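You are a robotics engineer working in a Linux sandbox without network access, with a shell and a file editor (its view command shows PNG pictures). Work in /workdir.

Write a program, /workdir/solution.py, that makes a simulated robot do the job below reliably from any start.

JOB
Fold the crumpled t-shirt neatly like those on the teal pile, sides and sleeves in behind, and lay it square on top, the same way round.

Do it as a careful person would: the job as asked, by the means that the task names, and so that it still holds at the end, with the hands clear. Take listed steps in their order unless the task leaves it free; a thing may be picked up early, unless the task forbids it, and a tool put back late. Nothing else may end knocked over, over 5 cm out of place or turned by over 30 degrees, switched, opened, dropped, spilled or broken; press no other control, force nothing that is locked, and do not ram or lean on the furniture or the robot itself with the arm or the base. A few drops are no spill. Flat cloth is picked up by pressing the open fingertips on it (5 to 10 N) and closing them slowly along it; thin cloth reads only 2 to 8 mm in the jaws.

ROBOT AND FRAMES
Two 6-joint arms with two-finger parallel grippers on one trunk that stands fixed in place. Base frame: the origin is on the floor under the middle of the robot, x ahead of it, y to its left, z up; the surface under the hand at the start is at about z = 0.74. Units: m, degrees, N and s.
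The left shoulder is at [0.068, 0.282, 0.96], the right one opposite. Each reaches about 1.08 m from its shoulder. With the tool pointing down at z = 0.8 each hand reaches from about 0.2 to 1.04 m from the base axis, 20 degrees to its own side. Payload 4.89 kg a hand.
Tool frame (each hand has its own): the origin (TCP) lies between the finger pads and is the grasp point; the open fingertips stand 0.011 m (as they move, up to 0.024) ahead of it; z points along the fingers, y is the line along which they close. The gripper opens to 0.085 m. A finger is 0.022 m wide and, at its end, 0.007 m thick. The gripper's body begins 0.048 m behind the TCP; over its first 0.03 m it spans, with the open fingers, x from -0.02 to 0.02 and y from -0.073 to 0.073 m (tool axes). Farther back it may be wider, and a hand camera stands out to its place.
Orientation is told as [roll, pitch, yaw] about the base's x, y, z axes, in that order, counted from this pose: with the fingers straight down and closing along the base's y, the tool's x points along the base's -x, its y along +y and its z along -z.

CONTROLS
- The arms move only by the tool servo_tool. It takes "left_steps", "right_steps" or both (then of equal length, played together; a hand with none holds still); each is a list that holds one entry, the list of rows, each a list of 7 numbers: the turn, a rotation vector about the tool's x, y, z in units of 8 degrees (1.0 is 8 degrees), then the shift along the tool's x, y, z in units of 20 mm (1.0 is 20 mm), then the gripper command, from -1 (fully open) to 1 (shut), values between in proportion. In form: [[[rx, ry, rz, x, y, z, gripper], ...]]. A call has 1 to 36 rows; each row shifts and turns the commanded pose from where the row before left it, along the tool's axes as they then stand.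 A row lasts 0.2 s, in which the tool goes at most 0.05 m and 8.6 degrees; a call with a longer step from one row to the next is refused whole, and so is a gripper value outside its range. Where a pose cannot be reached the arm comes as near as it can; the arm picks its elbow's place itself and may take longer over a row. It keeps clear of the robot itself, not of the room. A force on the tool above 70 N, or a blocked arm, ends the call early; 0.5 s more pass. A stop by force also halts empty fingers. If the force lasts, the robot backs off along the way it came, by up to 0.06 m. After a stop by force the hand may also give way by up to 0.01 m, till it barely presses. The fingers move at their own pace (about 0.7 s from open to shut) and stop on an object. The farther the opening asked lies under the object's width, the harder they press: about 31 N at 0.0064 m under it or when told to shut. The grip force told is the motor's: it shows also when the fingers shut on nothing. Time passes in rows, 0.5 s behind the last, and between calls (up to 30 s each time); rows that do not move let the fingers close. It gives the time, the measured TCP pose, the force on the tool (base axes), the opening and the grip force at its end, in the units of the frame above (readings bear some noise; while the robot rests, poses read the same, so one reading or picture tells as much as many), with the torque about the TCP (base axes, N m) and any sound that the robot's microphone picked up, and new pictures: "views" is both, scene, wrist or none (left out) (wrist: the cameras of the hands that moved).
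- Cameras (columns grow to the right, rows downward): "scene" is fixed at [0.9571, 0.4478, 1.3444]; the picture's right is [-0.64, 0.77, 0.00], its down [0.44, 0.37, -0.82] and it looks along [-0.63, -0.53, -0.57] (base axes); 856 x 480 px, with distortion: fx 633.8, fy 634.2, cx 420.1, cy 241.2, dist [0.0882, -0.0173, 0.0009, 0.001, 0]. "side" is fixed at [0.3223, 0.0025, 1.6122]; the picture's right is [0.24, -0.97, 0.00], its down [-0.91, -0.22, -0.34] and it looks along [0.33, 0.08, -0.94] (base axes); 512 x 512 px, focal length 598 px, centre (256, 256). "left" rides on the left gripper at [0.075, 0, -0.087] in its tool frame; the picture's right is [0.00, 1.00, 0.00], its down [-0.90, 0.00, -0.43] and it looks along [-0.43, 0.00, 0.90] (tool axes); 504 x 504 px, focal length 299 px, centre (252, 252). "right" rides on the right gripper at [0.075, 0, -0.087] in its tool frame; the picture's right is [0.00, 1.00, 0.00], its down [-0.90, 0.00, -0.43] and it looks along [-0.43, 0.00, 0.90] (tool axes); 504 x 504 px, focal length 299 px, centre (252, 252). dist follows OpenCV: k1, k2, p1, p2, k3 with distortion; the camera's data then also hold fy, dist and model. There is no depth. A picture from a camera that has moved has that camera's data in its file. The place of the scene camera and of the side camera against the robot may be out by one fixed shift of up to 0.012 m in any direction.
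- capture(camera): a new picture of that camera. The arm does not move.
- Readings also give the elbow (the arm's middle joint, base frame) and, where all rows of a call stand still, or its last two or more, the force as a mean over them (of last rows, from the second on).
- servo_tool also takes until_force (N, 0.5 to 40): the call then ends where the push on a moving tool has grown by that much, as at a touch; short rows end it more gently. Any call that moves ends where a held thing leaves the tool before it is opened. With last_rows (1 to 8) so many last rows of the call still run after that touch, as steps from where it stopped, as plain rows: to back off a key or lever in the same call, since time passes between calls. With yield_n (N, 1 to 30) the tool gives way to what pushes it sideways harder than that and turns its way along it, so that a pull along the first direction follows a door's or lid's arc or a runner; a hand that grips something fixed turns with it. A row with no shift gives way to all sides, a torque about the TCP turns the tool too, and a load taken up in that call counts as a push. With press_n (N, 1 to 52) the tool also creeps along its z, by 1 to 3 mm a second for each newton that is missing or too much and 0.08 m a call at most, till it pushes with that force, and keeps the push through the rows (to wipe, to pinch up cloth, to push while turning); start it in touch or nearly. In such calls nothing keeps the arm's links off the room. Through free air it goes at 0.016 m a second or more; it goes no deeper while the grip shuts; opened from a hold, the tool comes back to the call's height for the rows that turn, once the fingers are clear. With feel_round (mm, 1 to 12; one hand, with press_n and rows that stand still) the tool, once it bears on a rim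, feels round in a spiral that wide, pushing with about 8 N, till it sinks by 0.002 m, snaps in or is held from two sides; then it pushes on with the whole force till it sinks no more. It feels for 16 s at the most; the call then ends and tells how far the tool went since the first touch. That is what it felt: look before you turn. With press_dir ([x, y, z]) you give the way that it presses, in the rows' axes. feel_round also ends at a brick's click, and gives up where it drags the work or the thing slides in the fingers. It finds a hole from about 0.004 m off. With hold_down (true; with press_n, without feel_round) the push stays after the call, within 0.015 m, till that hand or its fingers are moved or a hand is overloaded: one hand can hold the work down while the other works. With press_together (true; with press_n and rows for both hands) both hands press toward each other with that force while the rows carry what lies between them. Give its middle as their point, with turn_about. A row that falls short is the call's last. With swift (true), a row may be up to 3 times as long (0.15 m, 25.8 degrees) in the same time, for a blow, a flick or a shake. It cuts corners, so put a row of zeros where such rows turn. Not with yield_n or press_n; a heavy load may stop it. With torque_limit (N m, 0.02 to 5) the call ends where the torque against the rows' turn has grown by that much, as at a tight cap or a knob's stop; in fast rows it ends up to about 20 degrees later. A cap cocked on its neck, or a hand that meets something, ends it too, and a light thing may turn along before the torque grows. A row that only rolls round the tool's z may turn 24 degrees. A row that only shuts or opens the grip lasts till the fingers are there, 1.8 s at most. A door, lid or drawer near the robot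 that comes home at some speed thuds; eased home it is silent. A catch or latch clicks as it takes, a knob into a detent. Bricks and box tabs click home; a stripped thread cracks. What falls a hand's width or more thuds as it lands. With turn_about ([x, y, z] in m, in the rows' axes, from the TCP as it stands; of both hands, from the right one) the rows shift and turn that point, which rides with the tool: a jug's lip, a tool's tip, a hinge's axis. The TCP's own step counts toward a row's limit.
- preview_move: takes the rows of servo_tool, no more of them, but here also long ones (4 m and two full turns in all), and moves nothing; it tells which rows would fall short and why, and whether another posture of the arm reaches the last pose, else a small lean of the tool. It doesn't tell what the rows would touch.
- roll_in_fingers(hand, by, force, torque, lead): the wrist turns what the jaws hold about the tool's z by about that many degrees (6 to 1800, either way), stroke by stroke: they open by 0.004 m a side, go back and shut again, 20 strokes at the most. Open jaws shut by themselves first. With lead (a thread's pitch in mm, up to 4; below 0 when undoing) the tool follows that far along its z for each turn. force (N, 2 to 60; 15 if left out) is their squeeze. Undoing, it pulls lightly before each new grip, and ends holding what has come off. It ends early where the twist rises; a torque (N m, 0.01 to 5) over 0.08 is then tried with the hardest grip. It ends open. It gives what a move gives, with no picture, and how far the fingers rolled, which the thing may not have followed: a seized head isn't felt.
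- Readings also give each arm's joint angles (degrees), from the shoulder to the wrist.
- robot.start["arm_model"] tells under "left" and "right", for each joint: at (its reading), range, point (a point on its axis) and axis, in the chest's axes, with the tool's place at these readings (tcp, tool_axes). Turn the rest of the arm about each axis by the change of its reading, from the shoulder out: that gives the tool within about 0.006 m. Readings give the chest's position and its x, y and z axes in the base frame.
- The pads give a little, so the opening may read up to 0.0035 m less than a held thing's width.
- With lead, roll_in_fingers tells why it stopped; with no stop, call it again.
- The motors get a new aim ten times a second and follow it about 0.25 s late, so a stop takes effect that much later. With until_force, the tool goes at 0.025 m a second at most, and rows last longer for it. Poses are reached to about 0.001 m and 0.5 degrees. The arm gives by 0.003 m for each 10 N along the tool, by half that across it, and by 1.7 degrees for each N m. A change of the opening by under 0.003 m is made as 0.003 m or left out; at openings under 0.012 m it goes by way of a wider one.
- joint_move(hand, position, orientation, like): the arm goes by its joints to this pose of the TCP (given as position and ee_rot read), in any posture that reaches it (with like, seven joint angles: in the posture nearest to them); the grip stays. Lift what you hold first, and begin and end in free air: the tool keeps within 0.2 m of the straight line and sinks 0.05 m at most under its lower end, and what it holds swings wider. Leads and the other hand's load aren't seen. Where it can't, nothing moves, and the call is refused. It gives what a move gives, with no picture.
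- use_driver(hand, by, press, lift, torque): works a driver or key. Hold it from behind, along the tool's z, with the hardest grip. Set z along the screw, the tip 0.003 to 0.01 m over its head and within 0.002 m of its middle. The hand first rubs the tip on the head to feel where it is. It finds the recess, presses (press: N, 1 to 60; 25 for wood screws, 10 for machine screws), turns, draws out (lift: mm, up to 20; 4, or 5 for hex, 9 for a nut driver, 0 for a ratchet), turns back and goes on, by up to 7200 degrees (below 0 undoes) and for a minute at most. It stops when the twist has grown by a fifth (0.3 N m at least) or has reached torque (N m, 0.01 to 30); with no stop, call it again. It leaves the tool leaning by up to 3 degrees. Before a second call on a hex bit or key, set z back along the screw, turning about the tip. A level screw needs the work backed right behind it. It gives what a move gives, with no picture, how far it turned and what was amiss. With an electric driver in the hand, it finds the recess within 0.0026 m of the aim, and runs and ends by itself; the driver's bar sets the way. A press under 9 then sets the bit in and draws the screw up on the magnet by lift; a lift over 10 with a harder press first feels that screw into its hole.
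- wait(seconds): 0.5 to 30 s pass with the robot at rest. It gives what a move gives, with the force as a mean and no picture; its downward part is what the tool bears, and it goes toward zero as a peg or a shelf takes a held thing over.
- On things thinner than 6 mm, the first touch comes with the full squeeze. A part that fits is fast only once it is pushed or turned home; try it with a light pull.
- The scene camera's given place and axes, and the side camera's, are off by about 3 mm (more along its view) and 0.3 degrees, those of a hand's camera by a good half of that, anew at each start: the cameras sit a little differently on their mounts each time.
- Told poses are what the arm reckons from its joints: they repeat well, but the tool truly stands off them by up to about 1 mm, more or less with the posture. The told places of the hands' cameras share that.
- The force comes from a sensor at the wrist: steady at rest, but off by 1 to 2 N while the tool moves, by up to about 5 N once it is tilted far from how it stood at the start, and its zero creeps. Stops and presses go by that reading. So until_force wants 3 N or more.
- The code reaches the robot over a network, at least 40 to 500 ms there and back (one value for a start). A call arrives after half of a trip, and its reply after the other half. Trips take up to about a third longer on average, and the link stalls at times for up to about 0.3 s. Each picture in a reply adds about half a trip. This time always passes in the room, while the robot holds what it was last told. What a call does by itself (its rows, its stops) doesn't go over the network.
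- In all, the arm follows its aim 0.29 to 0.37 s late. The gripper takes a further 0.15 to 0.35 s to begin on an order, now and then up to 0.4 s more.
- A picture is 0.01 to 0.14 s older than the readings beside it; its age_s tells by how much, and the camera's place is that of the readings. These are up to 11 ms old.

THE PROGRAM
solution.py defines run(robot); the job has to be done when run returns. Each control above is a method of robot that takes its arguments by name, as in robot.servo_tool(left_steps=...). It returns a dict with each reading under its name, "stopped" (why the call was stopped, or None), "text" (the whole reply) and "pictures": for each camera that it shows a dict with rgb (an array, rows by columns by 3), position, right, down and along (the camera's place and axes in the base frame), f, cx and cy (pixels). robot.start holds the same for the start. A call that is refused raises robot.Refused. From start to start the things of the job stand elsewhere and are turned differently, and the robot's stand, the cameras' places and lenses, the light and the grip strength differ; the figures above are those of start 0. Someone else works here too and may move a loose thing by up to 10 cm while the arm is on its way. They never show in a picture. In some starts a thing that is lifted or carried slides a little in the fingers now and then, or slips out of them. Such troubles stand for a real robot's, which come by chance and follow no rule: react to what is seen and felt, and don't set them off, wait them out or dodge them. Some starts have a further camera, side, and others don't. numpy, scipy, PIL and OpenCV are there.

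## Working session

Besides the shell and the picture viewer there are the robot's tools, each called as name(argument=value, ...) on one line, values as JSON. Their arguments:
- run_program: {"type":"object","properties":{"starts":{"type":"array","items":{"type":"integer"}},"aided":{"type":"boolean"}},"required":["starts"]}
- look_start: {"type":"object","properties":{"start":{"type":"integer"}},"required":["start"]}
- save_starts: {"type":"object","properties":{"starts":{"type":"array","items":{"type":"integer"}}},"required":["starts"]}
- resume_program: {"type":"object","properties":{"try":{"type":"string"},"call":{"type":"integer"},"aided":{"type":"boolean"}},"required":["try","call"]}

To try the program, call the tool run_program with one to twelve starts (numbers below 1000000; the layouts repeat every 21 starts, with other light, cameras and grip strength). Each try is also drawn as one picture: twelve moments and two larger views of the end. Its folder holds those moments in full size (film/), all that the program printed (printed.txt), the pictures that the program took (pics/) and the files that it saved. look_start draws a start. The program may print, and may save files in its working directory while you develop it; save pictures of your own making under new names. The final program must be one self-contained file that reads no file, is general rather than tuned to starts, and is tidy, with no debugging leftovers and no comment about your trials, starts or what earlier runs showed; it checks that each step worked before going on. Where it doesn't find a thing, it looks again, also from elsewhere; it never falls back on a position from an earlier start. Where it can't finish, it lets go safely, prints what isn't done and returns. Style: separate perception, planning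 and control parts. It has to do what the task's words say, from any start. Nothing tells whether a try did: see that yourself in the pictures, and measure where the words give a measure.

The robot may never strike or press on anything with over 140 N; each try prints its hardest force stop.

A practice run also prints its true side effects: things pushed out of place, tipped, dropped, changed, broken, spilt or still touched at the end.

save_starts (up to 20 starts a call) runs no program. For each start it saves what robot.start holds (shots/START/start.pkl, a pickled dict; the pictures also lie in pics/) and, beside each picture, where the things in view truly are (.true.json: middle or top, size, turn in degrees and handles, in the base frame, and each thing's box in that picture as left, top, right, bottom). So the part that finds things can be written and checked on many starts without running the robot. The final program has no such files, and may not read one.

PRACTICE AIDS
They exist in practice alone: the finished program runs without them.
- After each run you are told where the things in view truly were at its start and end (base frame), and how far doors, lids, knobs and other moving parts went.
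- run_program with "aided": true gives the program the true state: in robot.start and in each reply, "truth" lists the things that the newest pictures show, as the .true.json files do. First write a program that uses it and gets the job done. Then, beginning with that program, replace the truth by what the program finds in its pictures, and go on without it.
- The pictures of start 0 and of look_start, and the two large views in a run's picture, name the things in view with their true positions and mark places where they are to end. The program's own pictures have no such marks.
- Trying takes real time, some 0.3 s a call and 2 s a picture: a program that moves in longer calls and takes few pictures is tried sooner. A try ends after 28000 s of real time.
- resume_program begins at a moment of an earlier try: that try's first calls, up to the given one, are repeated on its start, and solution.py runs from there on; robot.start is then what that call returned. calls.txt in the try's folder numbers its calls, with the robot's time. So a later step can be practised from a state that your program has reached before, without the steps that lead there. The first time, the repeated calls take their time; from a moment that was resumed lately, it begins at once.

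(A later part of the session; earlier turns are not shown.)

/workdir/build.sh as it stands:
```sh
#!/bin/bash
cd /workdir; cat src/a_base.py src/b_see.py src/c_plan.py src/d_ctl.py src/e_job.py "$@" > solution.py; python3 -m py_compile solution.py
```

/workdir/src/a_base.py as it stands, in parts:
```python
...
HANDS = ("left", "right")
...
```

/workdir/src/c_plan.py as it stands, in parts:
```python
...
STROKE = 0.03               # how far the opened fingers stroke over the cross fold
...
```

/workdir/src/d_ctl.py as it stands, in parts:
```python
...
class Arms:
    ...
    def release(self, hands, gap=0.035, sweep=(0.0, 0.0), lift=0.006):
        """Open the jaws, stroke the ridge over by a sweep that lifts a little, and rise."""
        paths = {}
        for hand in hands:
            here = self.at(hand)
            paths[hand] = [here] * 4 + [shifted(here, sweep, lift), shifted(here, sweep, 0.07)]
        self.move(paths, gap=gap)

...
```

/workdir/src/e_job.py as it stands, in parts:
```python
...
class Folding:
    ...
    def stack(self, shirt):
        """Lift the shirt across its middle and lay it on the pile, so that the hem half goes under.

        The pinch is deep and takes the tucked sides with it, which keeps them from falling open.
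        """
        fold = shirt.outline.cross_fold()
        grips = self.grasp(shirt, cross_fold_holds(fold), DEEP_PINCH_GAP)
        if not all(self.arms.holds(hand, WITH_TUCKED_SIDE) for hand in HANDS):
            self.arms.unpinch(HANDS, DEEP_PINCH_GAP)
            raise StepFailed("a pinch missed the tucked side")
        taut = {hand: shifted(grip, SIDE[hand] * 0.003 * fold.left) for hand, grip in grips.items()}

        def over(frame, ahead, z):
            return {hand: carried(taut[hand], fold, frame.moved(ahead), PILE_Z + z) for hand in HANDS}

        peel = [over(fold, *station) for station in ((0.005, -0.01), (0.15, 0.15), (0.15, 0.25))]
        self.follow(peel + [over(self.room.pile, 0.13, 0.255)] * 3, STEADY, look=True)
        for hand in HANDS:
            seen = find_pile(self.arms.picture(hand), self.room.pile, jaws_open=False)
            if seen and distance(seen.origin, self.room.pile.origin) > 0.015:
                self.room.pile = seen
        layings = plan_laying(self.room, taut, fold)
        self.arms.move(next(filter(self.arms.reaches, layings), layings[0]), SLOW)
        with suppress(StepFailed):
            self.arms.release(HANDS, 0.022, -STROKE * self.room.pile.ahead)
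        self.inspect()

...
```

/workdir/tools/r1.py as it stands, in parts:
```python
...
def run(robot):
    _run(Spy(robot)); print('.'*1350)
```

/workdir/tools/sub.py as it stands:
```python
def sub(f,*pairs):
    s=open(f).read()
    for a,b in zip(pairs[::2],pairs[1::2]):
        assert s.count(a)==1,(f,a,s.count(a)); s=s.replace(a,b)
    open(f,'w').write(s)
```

```bash
cd /workdir; ls runs/028_start11/pics runs/028_start11/film runs/027_start11/film; grep -E "tuck_left|OUTLINE" runs/027_start11/printed.txt | cut -c1-200
```

```text
runs/027_start11/film:
00_0s.png
01_11s.png
02_32s.png
03_44s.png
04_54s.png
05_67s.png
06_82s.png
07_101s.png
08_130s.png
09_151s.png
10_174s.png
11_193s.png

runs/028_start11/film:
00_0s.png
01_11s.png
02_32s.png
03_44s.png
04_54s.png
05_67s.png
06_82s.png
07_101s.png
08_130s.png
09_151s.png
10_174s.png
11_193s.png

runs/028_start11/pics:
069_side.json
069_side.png
071_left.json
071_left.png
071_right.json
071_right.png
  OUTLINE collar 0.111 length 0.359 spread True | left print 0.203 hem 0.159 min 0.171 out 0.012 tucked False | right print 0.187 hem 0.154 min 0.158 out 0.011 tucked False
  OUTLINE collar 0.110 length 0.362 spread True | left print 0.233 hem 0.158 min 0.181 out 0.038 tucked False | right print 0.095 hem 0.093 min 0.093 out 0.002 tucked True
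STEP tuck_left 
[35] work/tuck_left/grasp_side/grasp t=142.3 real=915 l [0.757, 0.223, 0.868] [0, 0, 31] F0 g40.5 | r [0.43, 0.011, 0.868] [0, 0, 31] F1 g40.0 
[36] work/tuck_left/grasp_side/grasp/pinch t=143.9 real=918 l [0.756, 0.223, 0.768] [0, 0, 31] F1 g40.5 | r [0.429, 0.013, 0.768] [0, 0, 31] F1 g40.0 
[37] work/tuck_left/grasp_side/grasp/pinch/press t=151.5 real=971 l [0.756, 0.223, 0.766] [0, 0, 31] F6 g3.6 | r [0.429, 0.013, 0.766] [0, 0, 31] F8 g4.1 
[38] work/tuck_left t=156.1 real=1002 l [0.758, 0.224, 0.776] [0, 0, 33] F1 g3.6 | r [0.428, 0.013, 0.776] [0, 0, 33] F1 g4.1 
[39] work/tuck_left/release t=158.8 real=1012 l [0.744, 0.246, 0.846] [0, 0, 33] F0 g19.6 | r [0.415, 0.033, 0.846] [0, 0, 33] F0 g20.0 
  OUTLINE collar 0.106 length 0.366 spread True | left print 0.096 hem 0.100 min 0.096 out 0.003 tucked True | right print 0.099 hem 0.091 min 0.090 out 0.001 tucked True
```

View /workdir/runs/028_start11/film.png

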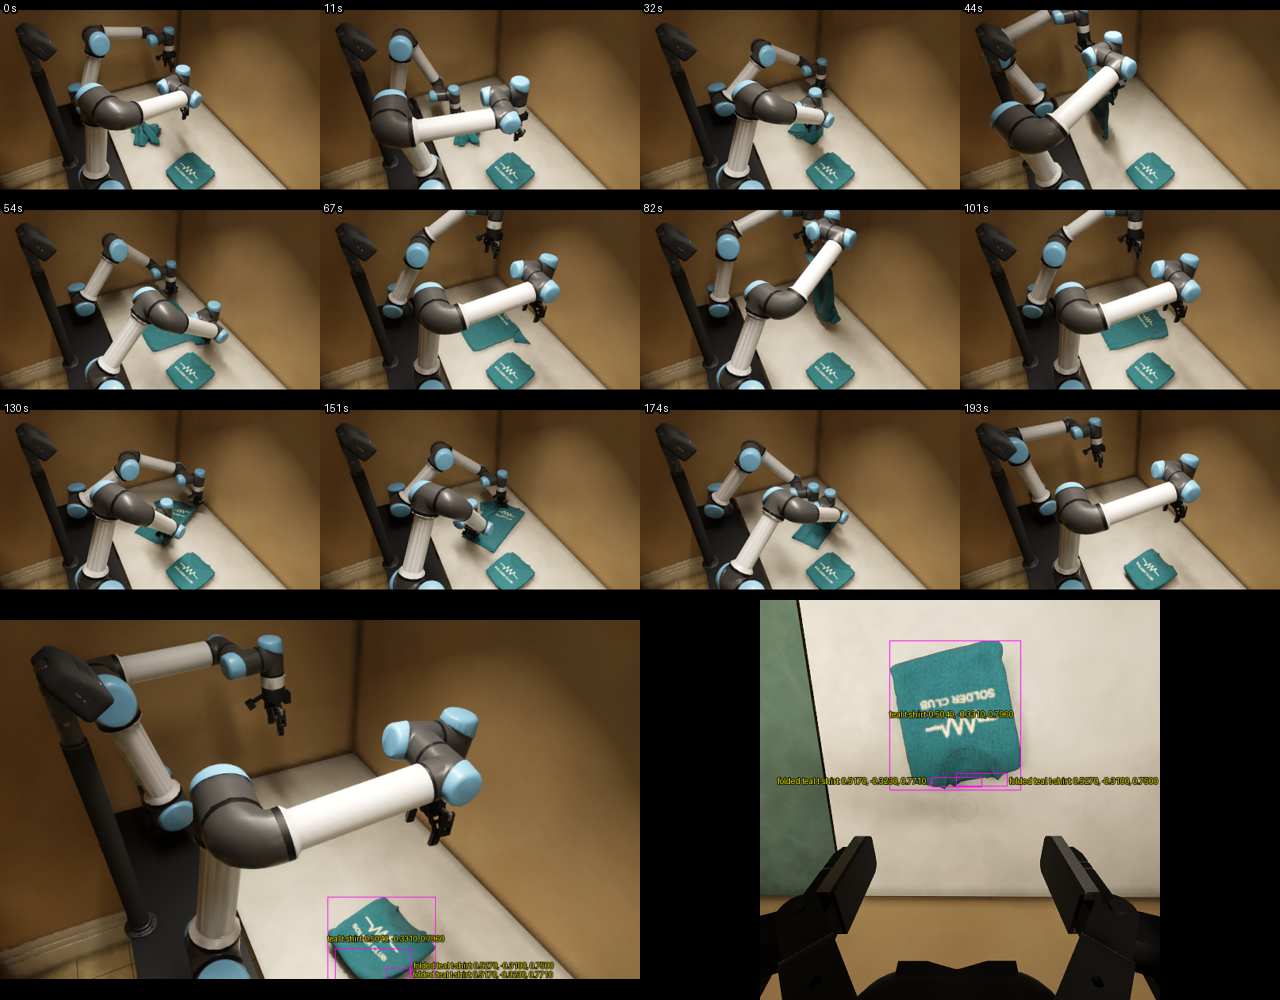

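```bash
cd /workdir && python3 - <<'E'
import cv2,numpy as np
a=cv2.imread('runs/028_start11/pics/069_side.png'); b=cv2.imread('runs/028_start11/film/11_193s.png'); print(b.shape)
a=cv2.resize(a[200:512,300:512],None,fx=2,fy=2); h,w=b.shape[:2]; b=b[int(h*.68):,int(w*.42):int(w*.78)]; b=cv2.resize(b,None,fx=624/b.shape[0]/1.5,fy=624/b.shape[0]/1.5); b=np.pad(b,((0,624-b.shape[0]),(0,0),(0,0)))
cv2.imwrite('view/a.jpg',np.hstack([a,b]))
E
```

```text
(400, 640, 3)
```

View /workdir/view/a.jpg

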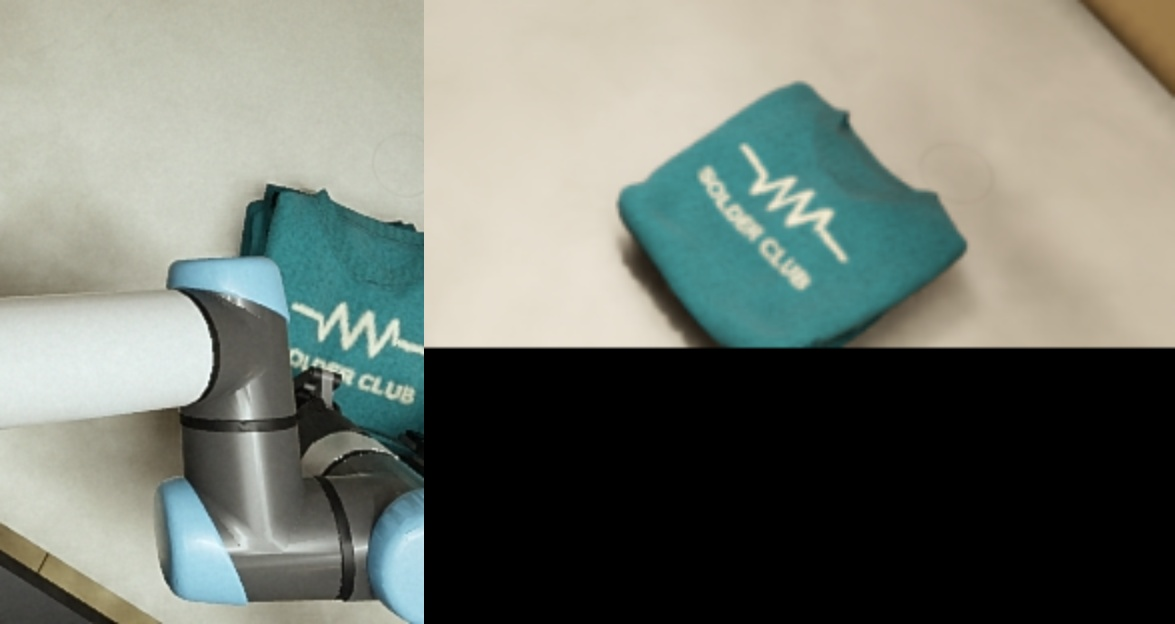

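```bash
cd /workdir && python3 - <<'E'
import sys; sys.path.insert(0,'tools')
from sub import sub
sub('src/e_job.py','self.arms.release(HANDS, 0.022, -STROKE * self.room.pile.ahead)','self.arms.release(HANDS, 0.022, -STROKE * self.room.pile.ahead, 0.013)')
E
cat > tools/x2.py <<'E'
MAX_STEPS=17; _sf2=stack_fault; N=[0]
def stack_fault(picture,pile):
    N[0]+=1; _sf2(picture,pile)
    return 'forced' if N[0]==1 else None
E
./build.sh src/z_dev.py tools/r1.py tools/x2.py; sed -i "s/print('.'\*1350)/print('.'*1500)/" tools/r1.py; python3 tools/fake.py 2 4 7 10 14 19 | cut -c1-150; ./build.sh src/z_dev.py tools/r1.py tools/x2.py
```

```text
== layout 2 t 172
PLAN ([0.454, -0.07], 30.0)
A step did not work: the shirt is on the pile, but forced.
== layout 4 t 153
PLAN ([0.598, 0.2], 25.0)
STEP draw_nearer draw 0.11
== layout 7 t 142
PLAN ([0.508, -0.07], 30.0)
== layout 10 t 138
PLAN ([0.508, 0.121], 25.0)
== layout 14 t 153
PLAN ([0.618, 0.08], 30.0)
STEP draw_nearer draw 0.06
== layout 19 t 140
PLAN ([0.458, -0.07], 30.0)
```

run_program(starts=[2,4,7,10,14,19], aided=true)

```text
start 2: the program ran to its end; ended at 393 s after 139 calls; force stops 0; side effects: none; picture: runs/029_start2/film.png
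truly, at the start (base frame, m): teal t-shirt middle [0.518, 0.02, 0.766], its own corners (two of the hem, then the upper outer ends) [[0.463, -0.004, 0.746], [0.489, 0.044, 0.742], [0.528, -0.013, 0.741], [0.515, 0.166, 0.747]], the middle of its top edge [0.557, 0.059, 0.742], 21% lying open; folded teal t-shirt middle [0.505, -0.364, 0.771], turned -70.0 degrees; folded teal t-shirt middle [0.514, -0.353, 0.75], turned -72.0 degrees
truly, at the end (base frame, m): teal t-shirt middle [0.778, 0.179, 0.764], its own corners (two of the hem, then the upper outer ends) [[0.865, 0.253, 0.753], [0.705, 0.197, 0.741], [0.788, 0.162, 0.769], [0.797, 0.233, 0.741]], the middle of its top edge [0.864, 0.284, 0.742], 18% lying open; folded teal t-shirt middle [0.505, -0.364, 0.771], turned -70.0 degrees; folded teal t-shirt middle [0.514, -0.353, 0.75], turned -72.0 degrees
one corners [[0.702, 0.084], [0.684, 0.212]] pile ([0.51, -0.363], 20.0)
STEP shake_out 
[134] work/shake_out/grasp_corner/grasp t=383.8 real=1448 l [0.757, 0.058, 0.868] [0, 0, 79] F2 g40.0 | r [0.48, -0.361, 1.125] [0, 0, 0] F1 g40.4 
A step did not work: the shirt has moved.
[135] work/put_down/let_go t=385.1 real=1449 l [0.757, 0.058, 0.869] [0, 0, 79] F2 g40.0 | r [0.48, -0.361, 1.125] [0, 0, 0] F1 g40.4 
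[136] work/put_down/let_go t=387.4 real=1450 l [0.757, 0.059, 0.924] [0, 0, 79] F2 g40.0 | r [0.48, -0.36, 1.125] [0, 0, 0] F2 g40.4 
[137] work/put_down/let_go t=390.4 real=1452 l [0.481, 0.359, 1.126] [0, 0, 0] F2 g40.0 | r [0.48, -0.36, 1.125] [0, 0, 0] F1 g40.4 
[138] work/put_down/let_go t=391.6 real=1453 l [0.481, 0.36, 1.127] [0, 0, 0] F2 g40.0 | r [0.48, -0.36, 1.125] [0, 0, 0] F2 g40.4 
[139] work/put_down/let_go t=392.7 real=1453 l [0.48, 0.36, 1.125] [0, 0, 0] F2 g40.0 | r [0.48, -0.36, 1.125] [0, 0, 0] F1 g40.4 
Not done: the t-shirt does not lie folded on the pile.
............................................................................................................................................................................................................................................................................................................................................................................................................................................................................................................................................................................................................................................................................................................................................................................................................................................................................................................................................................................................................................................................................................................................................................................................................................................................................................................................................................................................................................................................................................................................................................

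start 4: the program ran to its end; ended at 1000 s after 259 calls; force stops 0; side effects: none; picture: runs/029_start4/film.png
truly, at the start (base frame, m): teal t-shirt middle [0.853, 0.307, 0.767], its own corners (two of the hem, then the upper outer ends) [[0.796, 0.289, 0.746], [0.826, 0.333, 0.742], [0.859, 0.273, 0.741], [0.865, 0.453, 0.747]], the middle of its top edge [0.896, 0.341, 0.742], 20% lying open
truly, at the end (base frame, m): teal t-shirt middle [0.795, 0.43, 0.745], its own corners (two of the hem, then the upper outer ends) [[0.712, 0.463, 0.742], [0.905, 0.723, 0.742], [0.568, 0.545, 0.745], [0.922, 0.157, 0.753]], the middle of its top edge [0.671, 0.281, 0.742], 68% lying open
sp/pinch t=987.9 real=5386 l [0.591, 0.531, 0.768] [0, 0, -24] F5 g3.7 | r [0.912, 0.182, 0.824] [10, 51, -92] F1 g40.0  REACH row 2 (row 2: joint 3 at its end (1 is at the shoulder); short by 0.015 m and 3.0 degrees)
A step did not work: the right hand fell short.
[255] work/put_down/let_go t=989.0 real=5392 l [0.592, 0.531, 0.768] [0, 0, -24] F6 g3.7 | r [0.909, 0.181, 0.821] [25, 58, -83] F1 g40.0 
[256] work/put_down/let_go t=992.6 real=5403 l [0.592, 0.53, 0.922] [0, 0, -24] F1 g40.9 | r [0.91, 0.181, 0.912] [25, 58, -83] F2 g40.0 
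[257] work/put_down/let_go t=994.7 real=5405 l [0.48, 0.361, 1.126] [0, 0, 0] F1 g40.9 | r [0.91, 0.181, 0.912] [25, 58, -83] F1 g40.0 
[258] work/put_down/let_go t=999.0 real=5407 l [0.48, 0.361, 1.125] [0, 0, 0] F2 g40.9 | r [0.479, -0.359, 1.125] [0, 0, 0] F1 g40.0 
[259] work/put_down/let_go t=999.9 real=5407 l [0.48, 0.36, 1.126] [0, 0, 0] F1 g40.9 | r [0.48, -0.36, 1.125] [0, 0, 0] F1 g40.0 
Not done: the t-shirt does not lie folded on the pile.
............................................................................................................................................................................................................................................................................................................................................................................................................................................................................................................................................................................................................................................................................................................................................................................................................................................................................................................................................................................................................................................................................................................................................................................................................................................................................................................................................................................................................................................................................................................................................................

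start 7: the program ran to its end; ended at 472 s after 118 calls; force stops 0; side effects: none; picture: runs/029_start7/film.png
truly, at the start (base frame, m): teal t-shirt middle [0.694, -0.043, 0.766], its own corners (two of the hem, then the upper outer ends) [[0.634, -0.042, 0.746], [0.677, -0.01, 0.742], [0.69, -0.077, 0.741], [0.751, 0.092, 0.747]], the middle of its top edge [0.746, -0.024, 0.742], 21% lying open; folded teal t-shirt middle [0.72, -0.367, 0.771], turned -73.0 degrees; folded teal t-shirt middle [0.73, -0.354, 0.75], turned -75.0 degrees
truly, at the end (base frame, m): teal t-shirt middle [0.719, -0.364, 0.796], its own corners (two of the hem, then the upper outer ends) [[0.81, -0.304, 0.79], [0.848, -0.383, 0.791], [0.748, -0.327, 0.791], [0.777, -0.388, 0.799]], the middle of its top edge [0.819, -0.316, 0.788], 27% lying open; folded teal t-shirt middle [0.72, -0.367, 0.771], turned -73.0 degrees; folded teal t-shirt middle [0.73, -0.354, 0.75], turned -75.0 degrees
35] F1 g80.0 
[113] work/stack/grasp/pinch/press t=453.1 real=2457 l [0.661, 0.103, 0.769] [0, 0, -46] F6 g6.8 | r [0.745, 0.018, 0.768] [0, 0, 135] F6 g6.0 
[114] work/stack t=459.7 real=2511 l [0.816, -0.259, 1.049] [25, -35, -81] F5 g6.8 | r [0.865, -0.388, 1.056] [1, 0, 107] F6 g6.0 
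HOVER None
HOVER None
[116] work/stack t=464.5 real=2551 l [0.603, -0.335, 0.822] [40, 0, -73] F1 g6.8 | r [0.64, -0.457, 0.82] [-40, 0, 107] F3 g6.0 
[117] work/stack/release t=467.2 real=2570 l [0.574, -0.343, 0.891] [40, 0, -73] F1 g21.6 | r [0.61, -0.466, 0.888] [-46, 2, 106] F4 g22.0 
[118] work/stack/inspect t=471.6 real=2574 l [0.48, 0.359, 1.126] [0, 0, 0] F1 g85.2 | r [0.775, -0.365, 1.174] [0, 8, 0] F1 g85.2 
INSPECT True pile ([0.722, -0.366], 17.0) print ([0.012, 0.005], np.float64(3.0)) extent [-0.119 -0.102] [0.119 0.113] None
WIDTHS [(0.093, -0.093, 0.185), (0.097, -0.094, 0.192), (0.106, -0.098, 0.204), (0.113, -0.1, 0.213), (0.113, -0.102, 0.215)]
The t-shirt lies folded on the pile.
............................................................................................................................................................................................................................................................................................................................................................................................................................................................................................................................................................................................................................................................................................................................................................................................................................................................................................................................................................................................................................................................................................................................................................................................................................................................................................................................................................................................................................................................................................................................................................

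start 10: the program ran to its end; ended at 760 s after 229 calls; force stops 0; side effects: none; picture: runs/029_start10/film.png
truly, at the start (base frame, m): teal t-shirt middle [0.692, 0.181, 0.766], its own corners (two of the hem, then the upper outer ends) [[0.641, 0.15, 0.746], [0.66, 0.2, 0.742], [0.706, 0.149, 0.741], [0.669, 0.325, 0.747]], the middle of its top edge [0.726, 0.225, 0.742], 20% lying open; folded teal t-shirt middle [0.688, -0.086, 0.771], turned -84.0 degrees; folded teal t-shirt middle [0.7, -0.077, 0.75], turned -87.0 degrees
truly, at the end (base frame, m): teal t-shirt middle [0.73, 0.32, 0.752], its own corners (two of the hem, then the upper outer ends) [[0.68, 0.279, 0.746], [0.485, 0.188, 0.748], [0.657, 0.201, 0.741], [0.924, 0.479, 0.745]], the middle of its top edge [0.772, 0.383, 0.747], 50% lying open
22, 0.482, 0.794] [0, 0, 40] F0 g4.8 | r [0.582, 0.045, 1.306] [12, 0, 0] F1 g85.2 
[224] work/shake_out/grasp_corner/grasp t=747.1 real=3169 l [0.922, 0.482, 0.794] [0, 0, 40] F1 g4.8 | r [0.653, 0.181, 0.868] [0, 0, 90] F1 g40.4 
A step did not work: the shirt has moved.
[225] work/put_down/let_go t=748.2 real=3175 l [0.922, 0.482, 0.794] [0, 0, 40] F1 g4.8 | r [0.653, 0.181, 0.868] [0, 0, 90] F1 g40.4 
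[226] work/put_down/let_go t=751.2 real=3183 l [0.922, 0.482, 0.925] [0, 0, 40] F1 g40.0 | r [0.653, 0.181, 0.925] [0, 0, 90] F1 g40.4 
[227] work/put_down/let_go t=755.0 real=3185 l [0.482, 0.36, 1.128] [0, 0, 0] F0 g40.0 | r [0.653, 0.181, 0.926] [0, 0, 90] F0 g40.4 
[228] work/put_down/let_go t=758.6 real=3187 l [0.482, 0.36, 1.128] [0, 0, 0] F1 g40.0 | r [0.479, -0.359, 1.125] [0, 0, 0] F0 g40.4 
[229] work/put_down/let_go t=759.5 real=3187 l [0.48, 0.36, 1.124] [0, 0, 0] F0 g40.0 | r [0.48, -0.36, 1.125] [0, 0, 0] F1 g40.4 
Not done: the t-shirt does not lie folded on the pile.
............................................................................................................................................................................................................................................................................................................................................................................................................................................................................................................................................................................................................................................................................................................................................................................................................................................................................................................................................................................................................................................................................................................................................................................................................................................................................................................................................................................................................................................................................................................................................................

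start 14: the program ran to its end; ended at 618 s after 154 calls; force stops 0; side effects: none; picture: runs/029_start14/film.png
truly, at the start (base frame, m): teal t-shirt middle [0.741, 0.222, 0.766], its own corners (two of the hem, then the upper outer ends) [[0.683, 0.205, 0.746], [0.715, 0.249, 0.742], [0.746, 0.187, 0.741], [0.757, 0.367, 0.747]], the middle of its top edge [0.785, 0.255, 0.742], 20% lying open
truly, at the end (base frame, m): teal t-shirt middle [0.776, -0.116, 0.794], its own corners (two of the hem, then the upper outer ends) [[0.907, -0.076, 0.787], [0.86, -0.238, 0.793], [0.825, -0.101, 0.787], [0.811, -0.171, 0.796]], the middle of its top edge [0.897, -0.13, 0.786], 29% lying open; folded teal t-shirt middle [0.778, -0.124, 0.771], turned -106.0 degrees; folded teal t-shirt middle [0.787, -0.125, 0.75], turned -109.0 degrees
49] work/stack/grasp/pinch/press t=599.4 real=3089 l [0.69, 0.243, 0.769] [0, 0, -55] F6 g8.4 | r [0.758, 0.145, 0.768] [0, 0, 125] F6 g8.1 
[150] work/stack t=605.8 real=3136 l [0.909, -0.097, 1.05] [35, -9, -109] F1 g8.1 | r [0.885, -0.223, 1.058] [-5, -3, 74] F0 g7.1 
HOVER None
HOVER ([0.782, -0.126], -16.0)
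[152] work/stack t=610.5 real=3169 l [0.696, -0.034, 0.82] [40, 0, -106] F1 g8.1 | r [0.66, -0.157, 0.82] [-40, 0, 73] F2 g7.1 
[153] work/stack/release t=613.1 real=3182 l [0.668, -0.026, 0.89] [40, 0, -106] F2 g22.0 | r [0.63, -0.148, 0.89] [-40, 0, 73] F2 g22.3 
[154] work/stack/inspect t=617.3 real=3186 l [0.48, 0.361, 1.124] [0, 0, 0] F1 g85.3 | r [0.748, -0.125, 1.176] [0, -1, 0] F1 g85.3 
INSPECT True pile ([0.78, -0.126], -16.5) print ([0.013, 0.012], np.float64(4.0)) extent [-0.119 -0.104] [0.123 0.122] None
WIDTHS [(0.096, -0.1, 0.196), (0.104, -0.099, 0.203), (0.111, -0.101, 0.212), (0.12, -0.103, 0.223), (0.122, -0.097, 0.219)]
The t-shirt lies folded on the pile.
............................................................................................................................................................................................................................................................................................................................................................................................................................................................................................................................................................................................................................................................................................................................................................................................................................................................................................................................................................................................................................................................................................................................................................................................................................................................................................................................................................................................................................................................................................................................................................

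start 19: the program ran to its end; ended at 1511 s after 375 calls; force stops 0; side effects: none; picture: runs/029_start19/film.png
truly, at the start (base frame, m): teal t-shirt middle [0.643, 0.009, 0.766], its own corners (two of the hem, then the upper outer ends) [[0.584, -0.001, 0.746], [0.62, 0.039, 0.742], [0.645, -0.026, 0.741], [0.673, 0.152, 0.747]], the middle of its top edge [0.69, 0.038, 0.742], 20% lying open; folded teal t-shirt middle [0.595, -0.364, 0.771], turned -81.0 degrees; folded teal t-shirt middle [0.606, -0.352, 0.75], turned -84.0 degrees
truly, at the end (base frame, m): teal t-shirt middle [0.63, 0.093, 0.745], its own corners (two of the hem, then the upper outer ends) [[0.389, -0.079, 0.742], [0.398, 0.245, 0.743], [0.716, 0.256, 0.741], [0.721, -0.066, 0.741]], the middle of its top edge [0.846, 0.11, 0.742], 89% lying open; folded teal t-shirt middle [0.595, -0.364, 0.771], turned -81.0 degrees; folded teal t-shirt middle [0.606, -0.352, 0.75], turned -84.0 degrees
3 | r [0.433, -0.036, 0.768] [0, 0, -12] F1 g40.1 
[370] work/spread/grasp/pinch/press t=1488.0 real=7045 l [0.494, 0.249, 0.767] [0, 0, -12] F6 g4.1 | r [0.434, -0.034, 0.766] [0, 0, -12] F7 g4.1 
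[371] work/spread t=1494.5 real=7072 l [0.633, 0.204, 1.269] [0, 0, 0] F1 g4.1 | r [0.635, -0.044, 1.27] [0, 0, 0] F1 g3.6 
[372] work/spread/stretch t=1497.6 real=7082 l [0.633, 0.202, 1.269] [0, 0, 0] F3 g4.1 | r [0.635, -0.095, 1.27] [0, 0, 0] F3 g3.6 stopped in row 12 (right hand): the force on the tool changed by as much as was asked; the
[373] work/spread t=1505.4 real=7108 l [0.407, 0.224, 0.769] [0, 0, 0] F1 g4.1 | r [0.408, -0.066, 0.77] [0, 0, 0] F4 g3.6 
[374] work/spread/unpinch/press t=1508.9 real=7118 l [0.406, 0.225, 0.765] [0, 0, 0] F2 g44.4 | r [0.408, -0.067, 0.764] [0, 0, 0] F2 g44.4 
[375] work/spread/unpinch t=1510.8 real=7120 l [0.406, 0.224, 0.845] [0, 0, 0] F1 g44.4 | r [0.409, -0.066, 0.842] [0, 0, 0] F1 g44.4 
Not done: the t-shirt does not lie folded on the pile.
............................................................................................................................................................................................................................................................................................................................................................................................................................................................................................................................................................................................................................................................................................................................................................................................................................................................................................................................................................................................................................................................................................................................................................................................................................................................................................................................................................................................................................................................................................................................................................
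```

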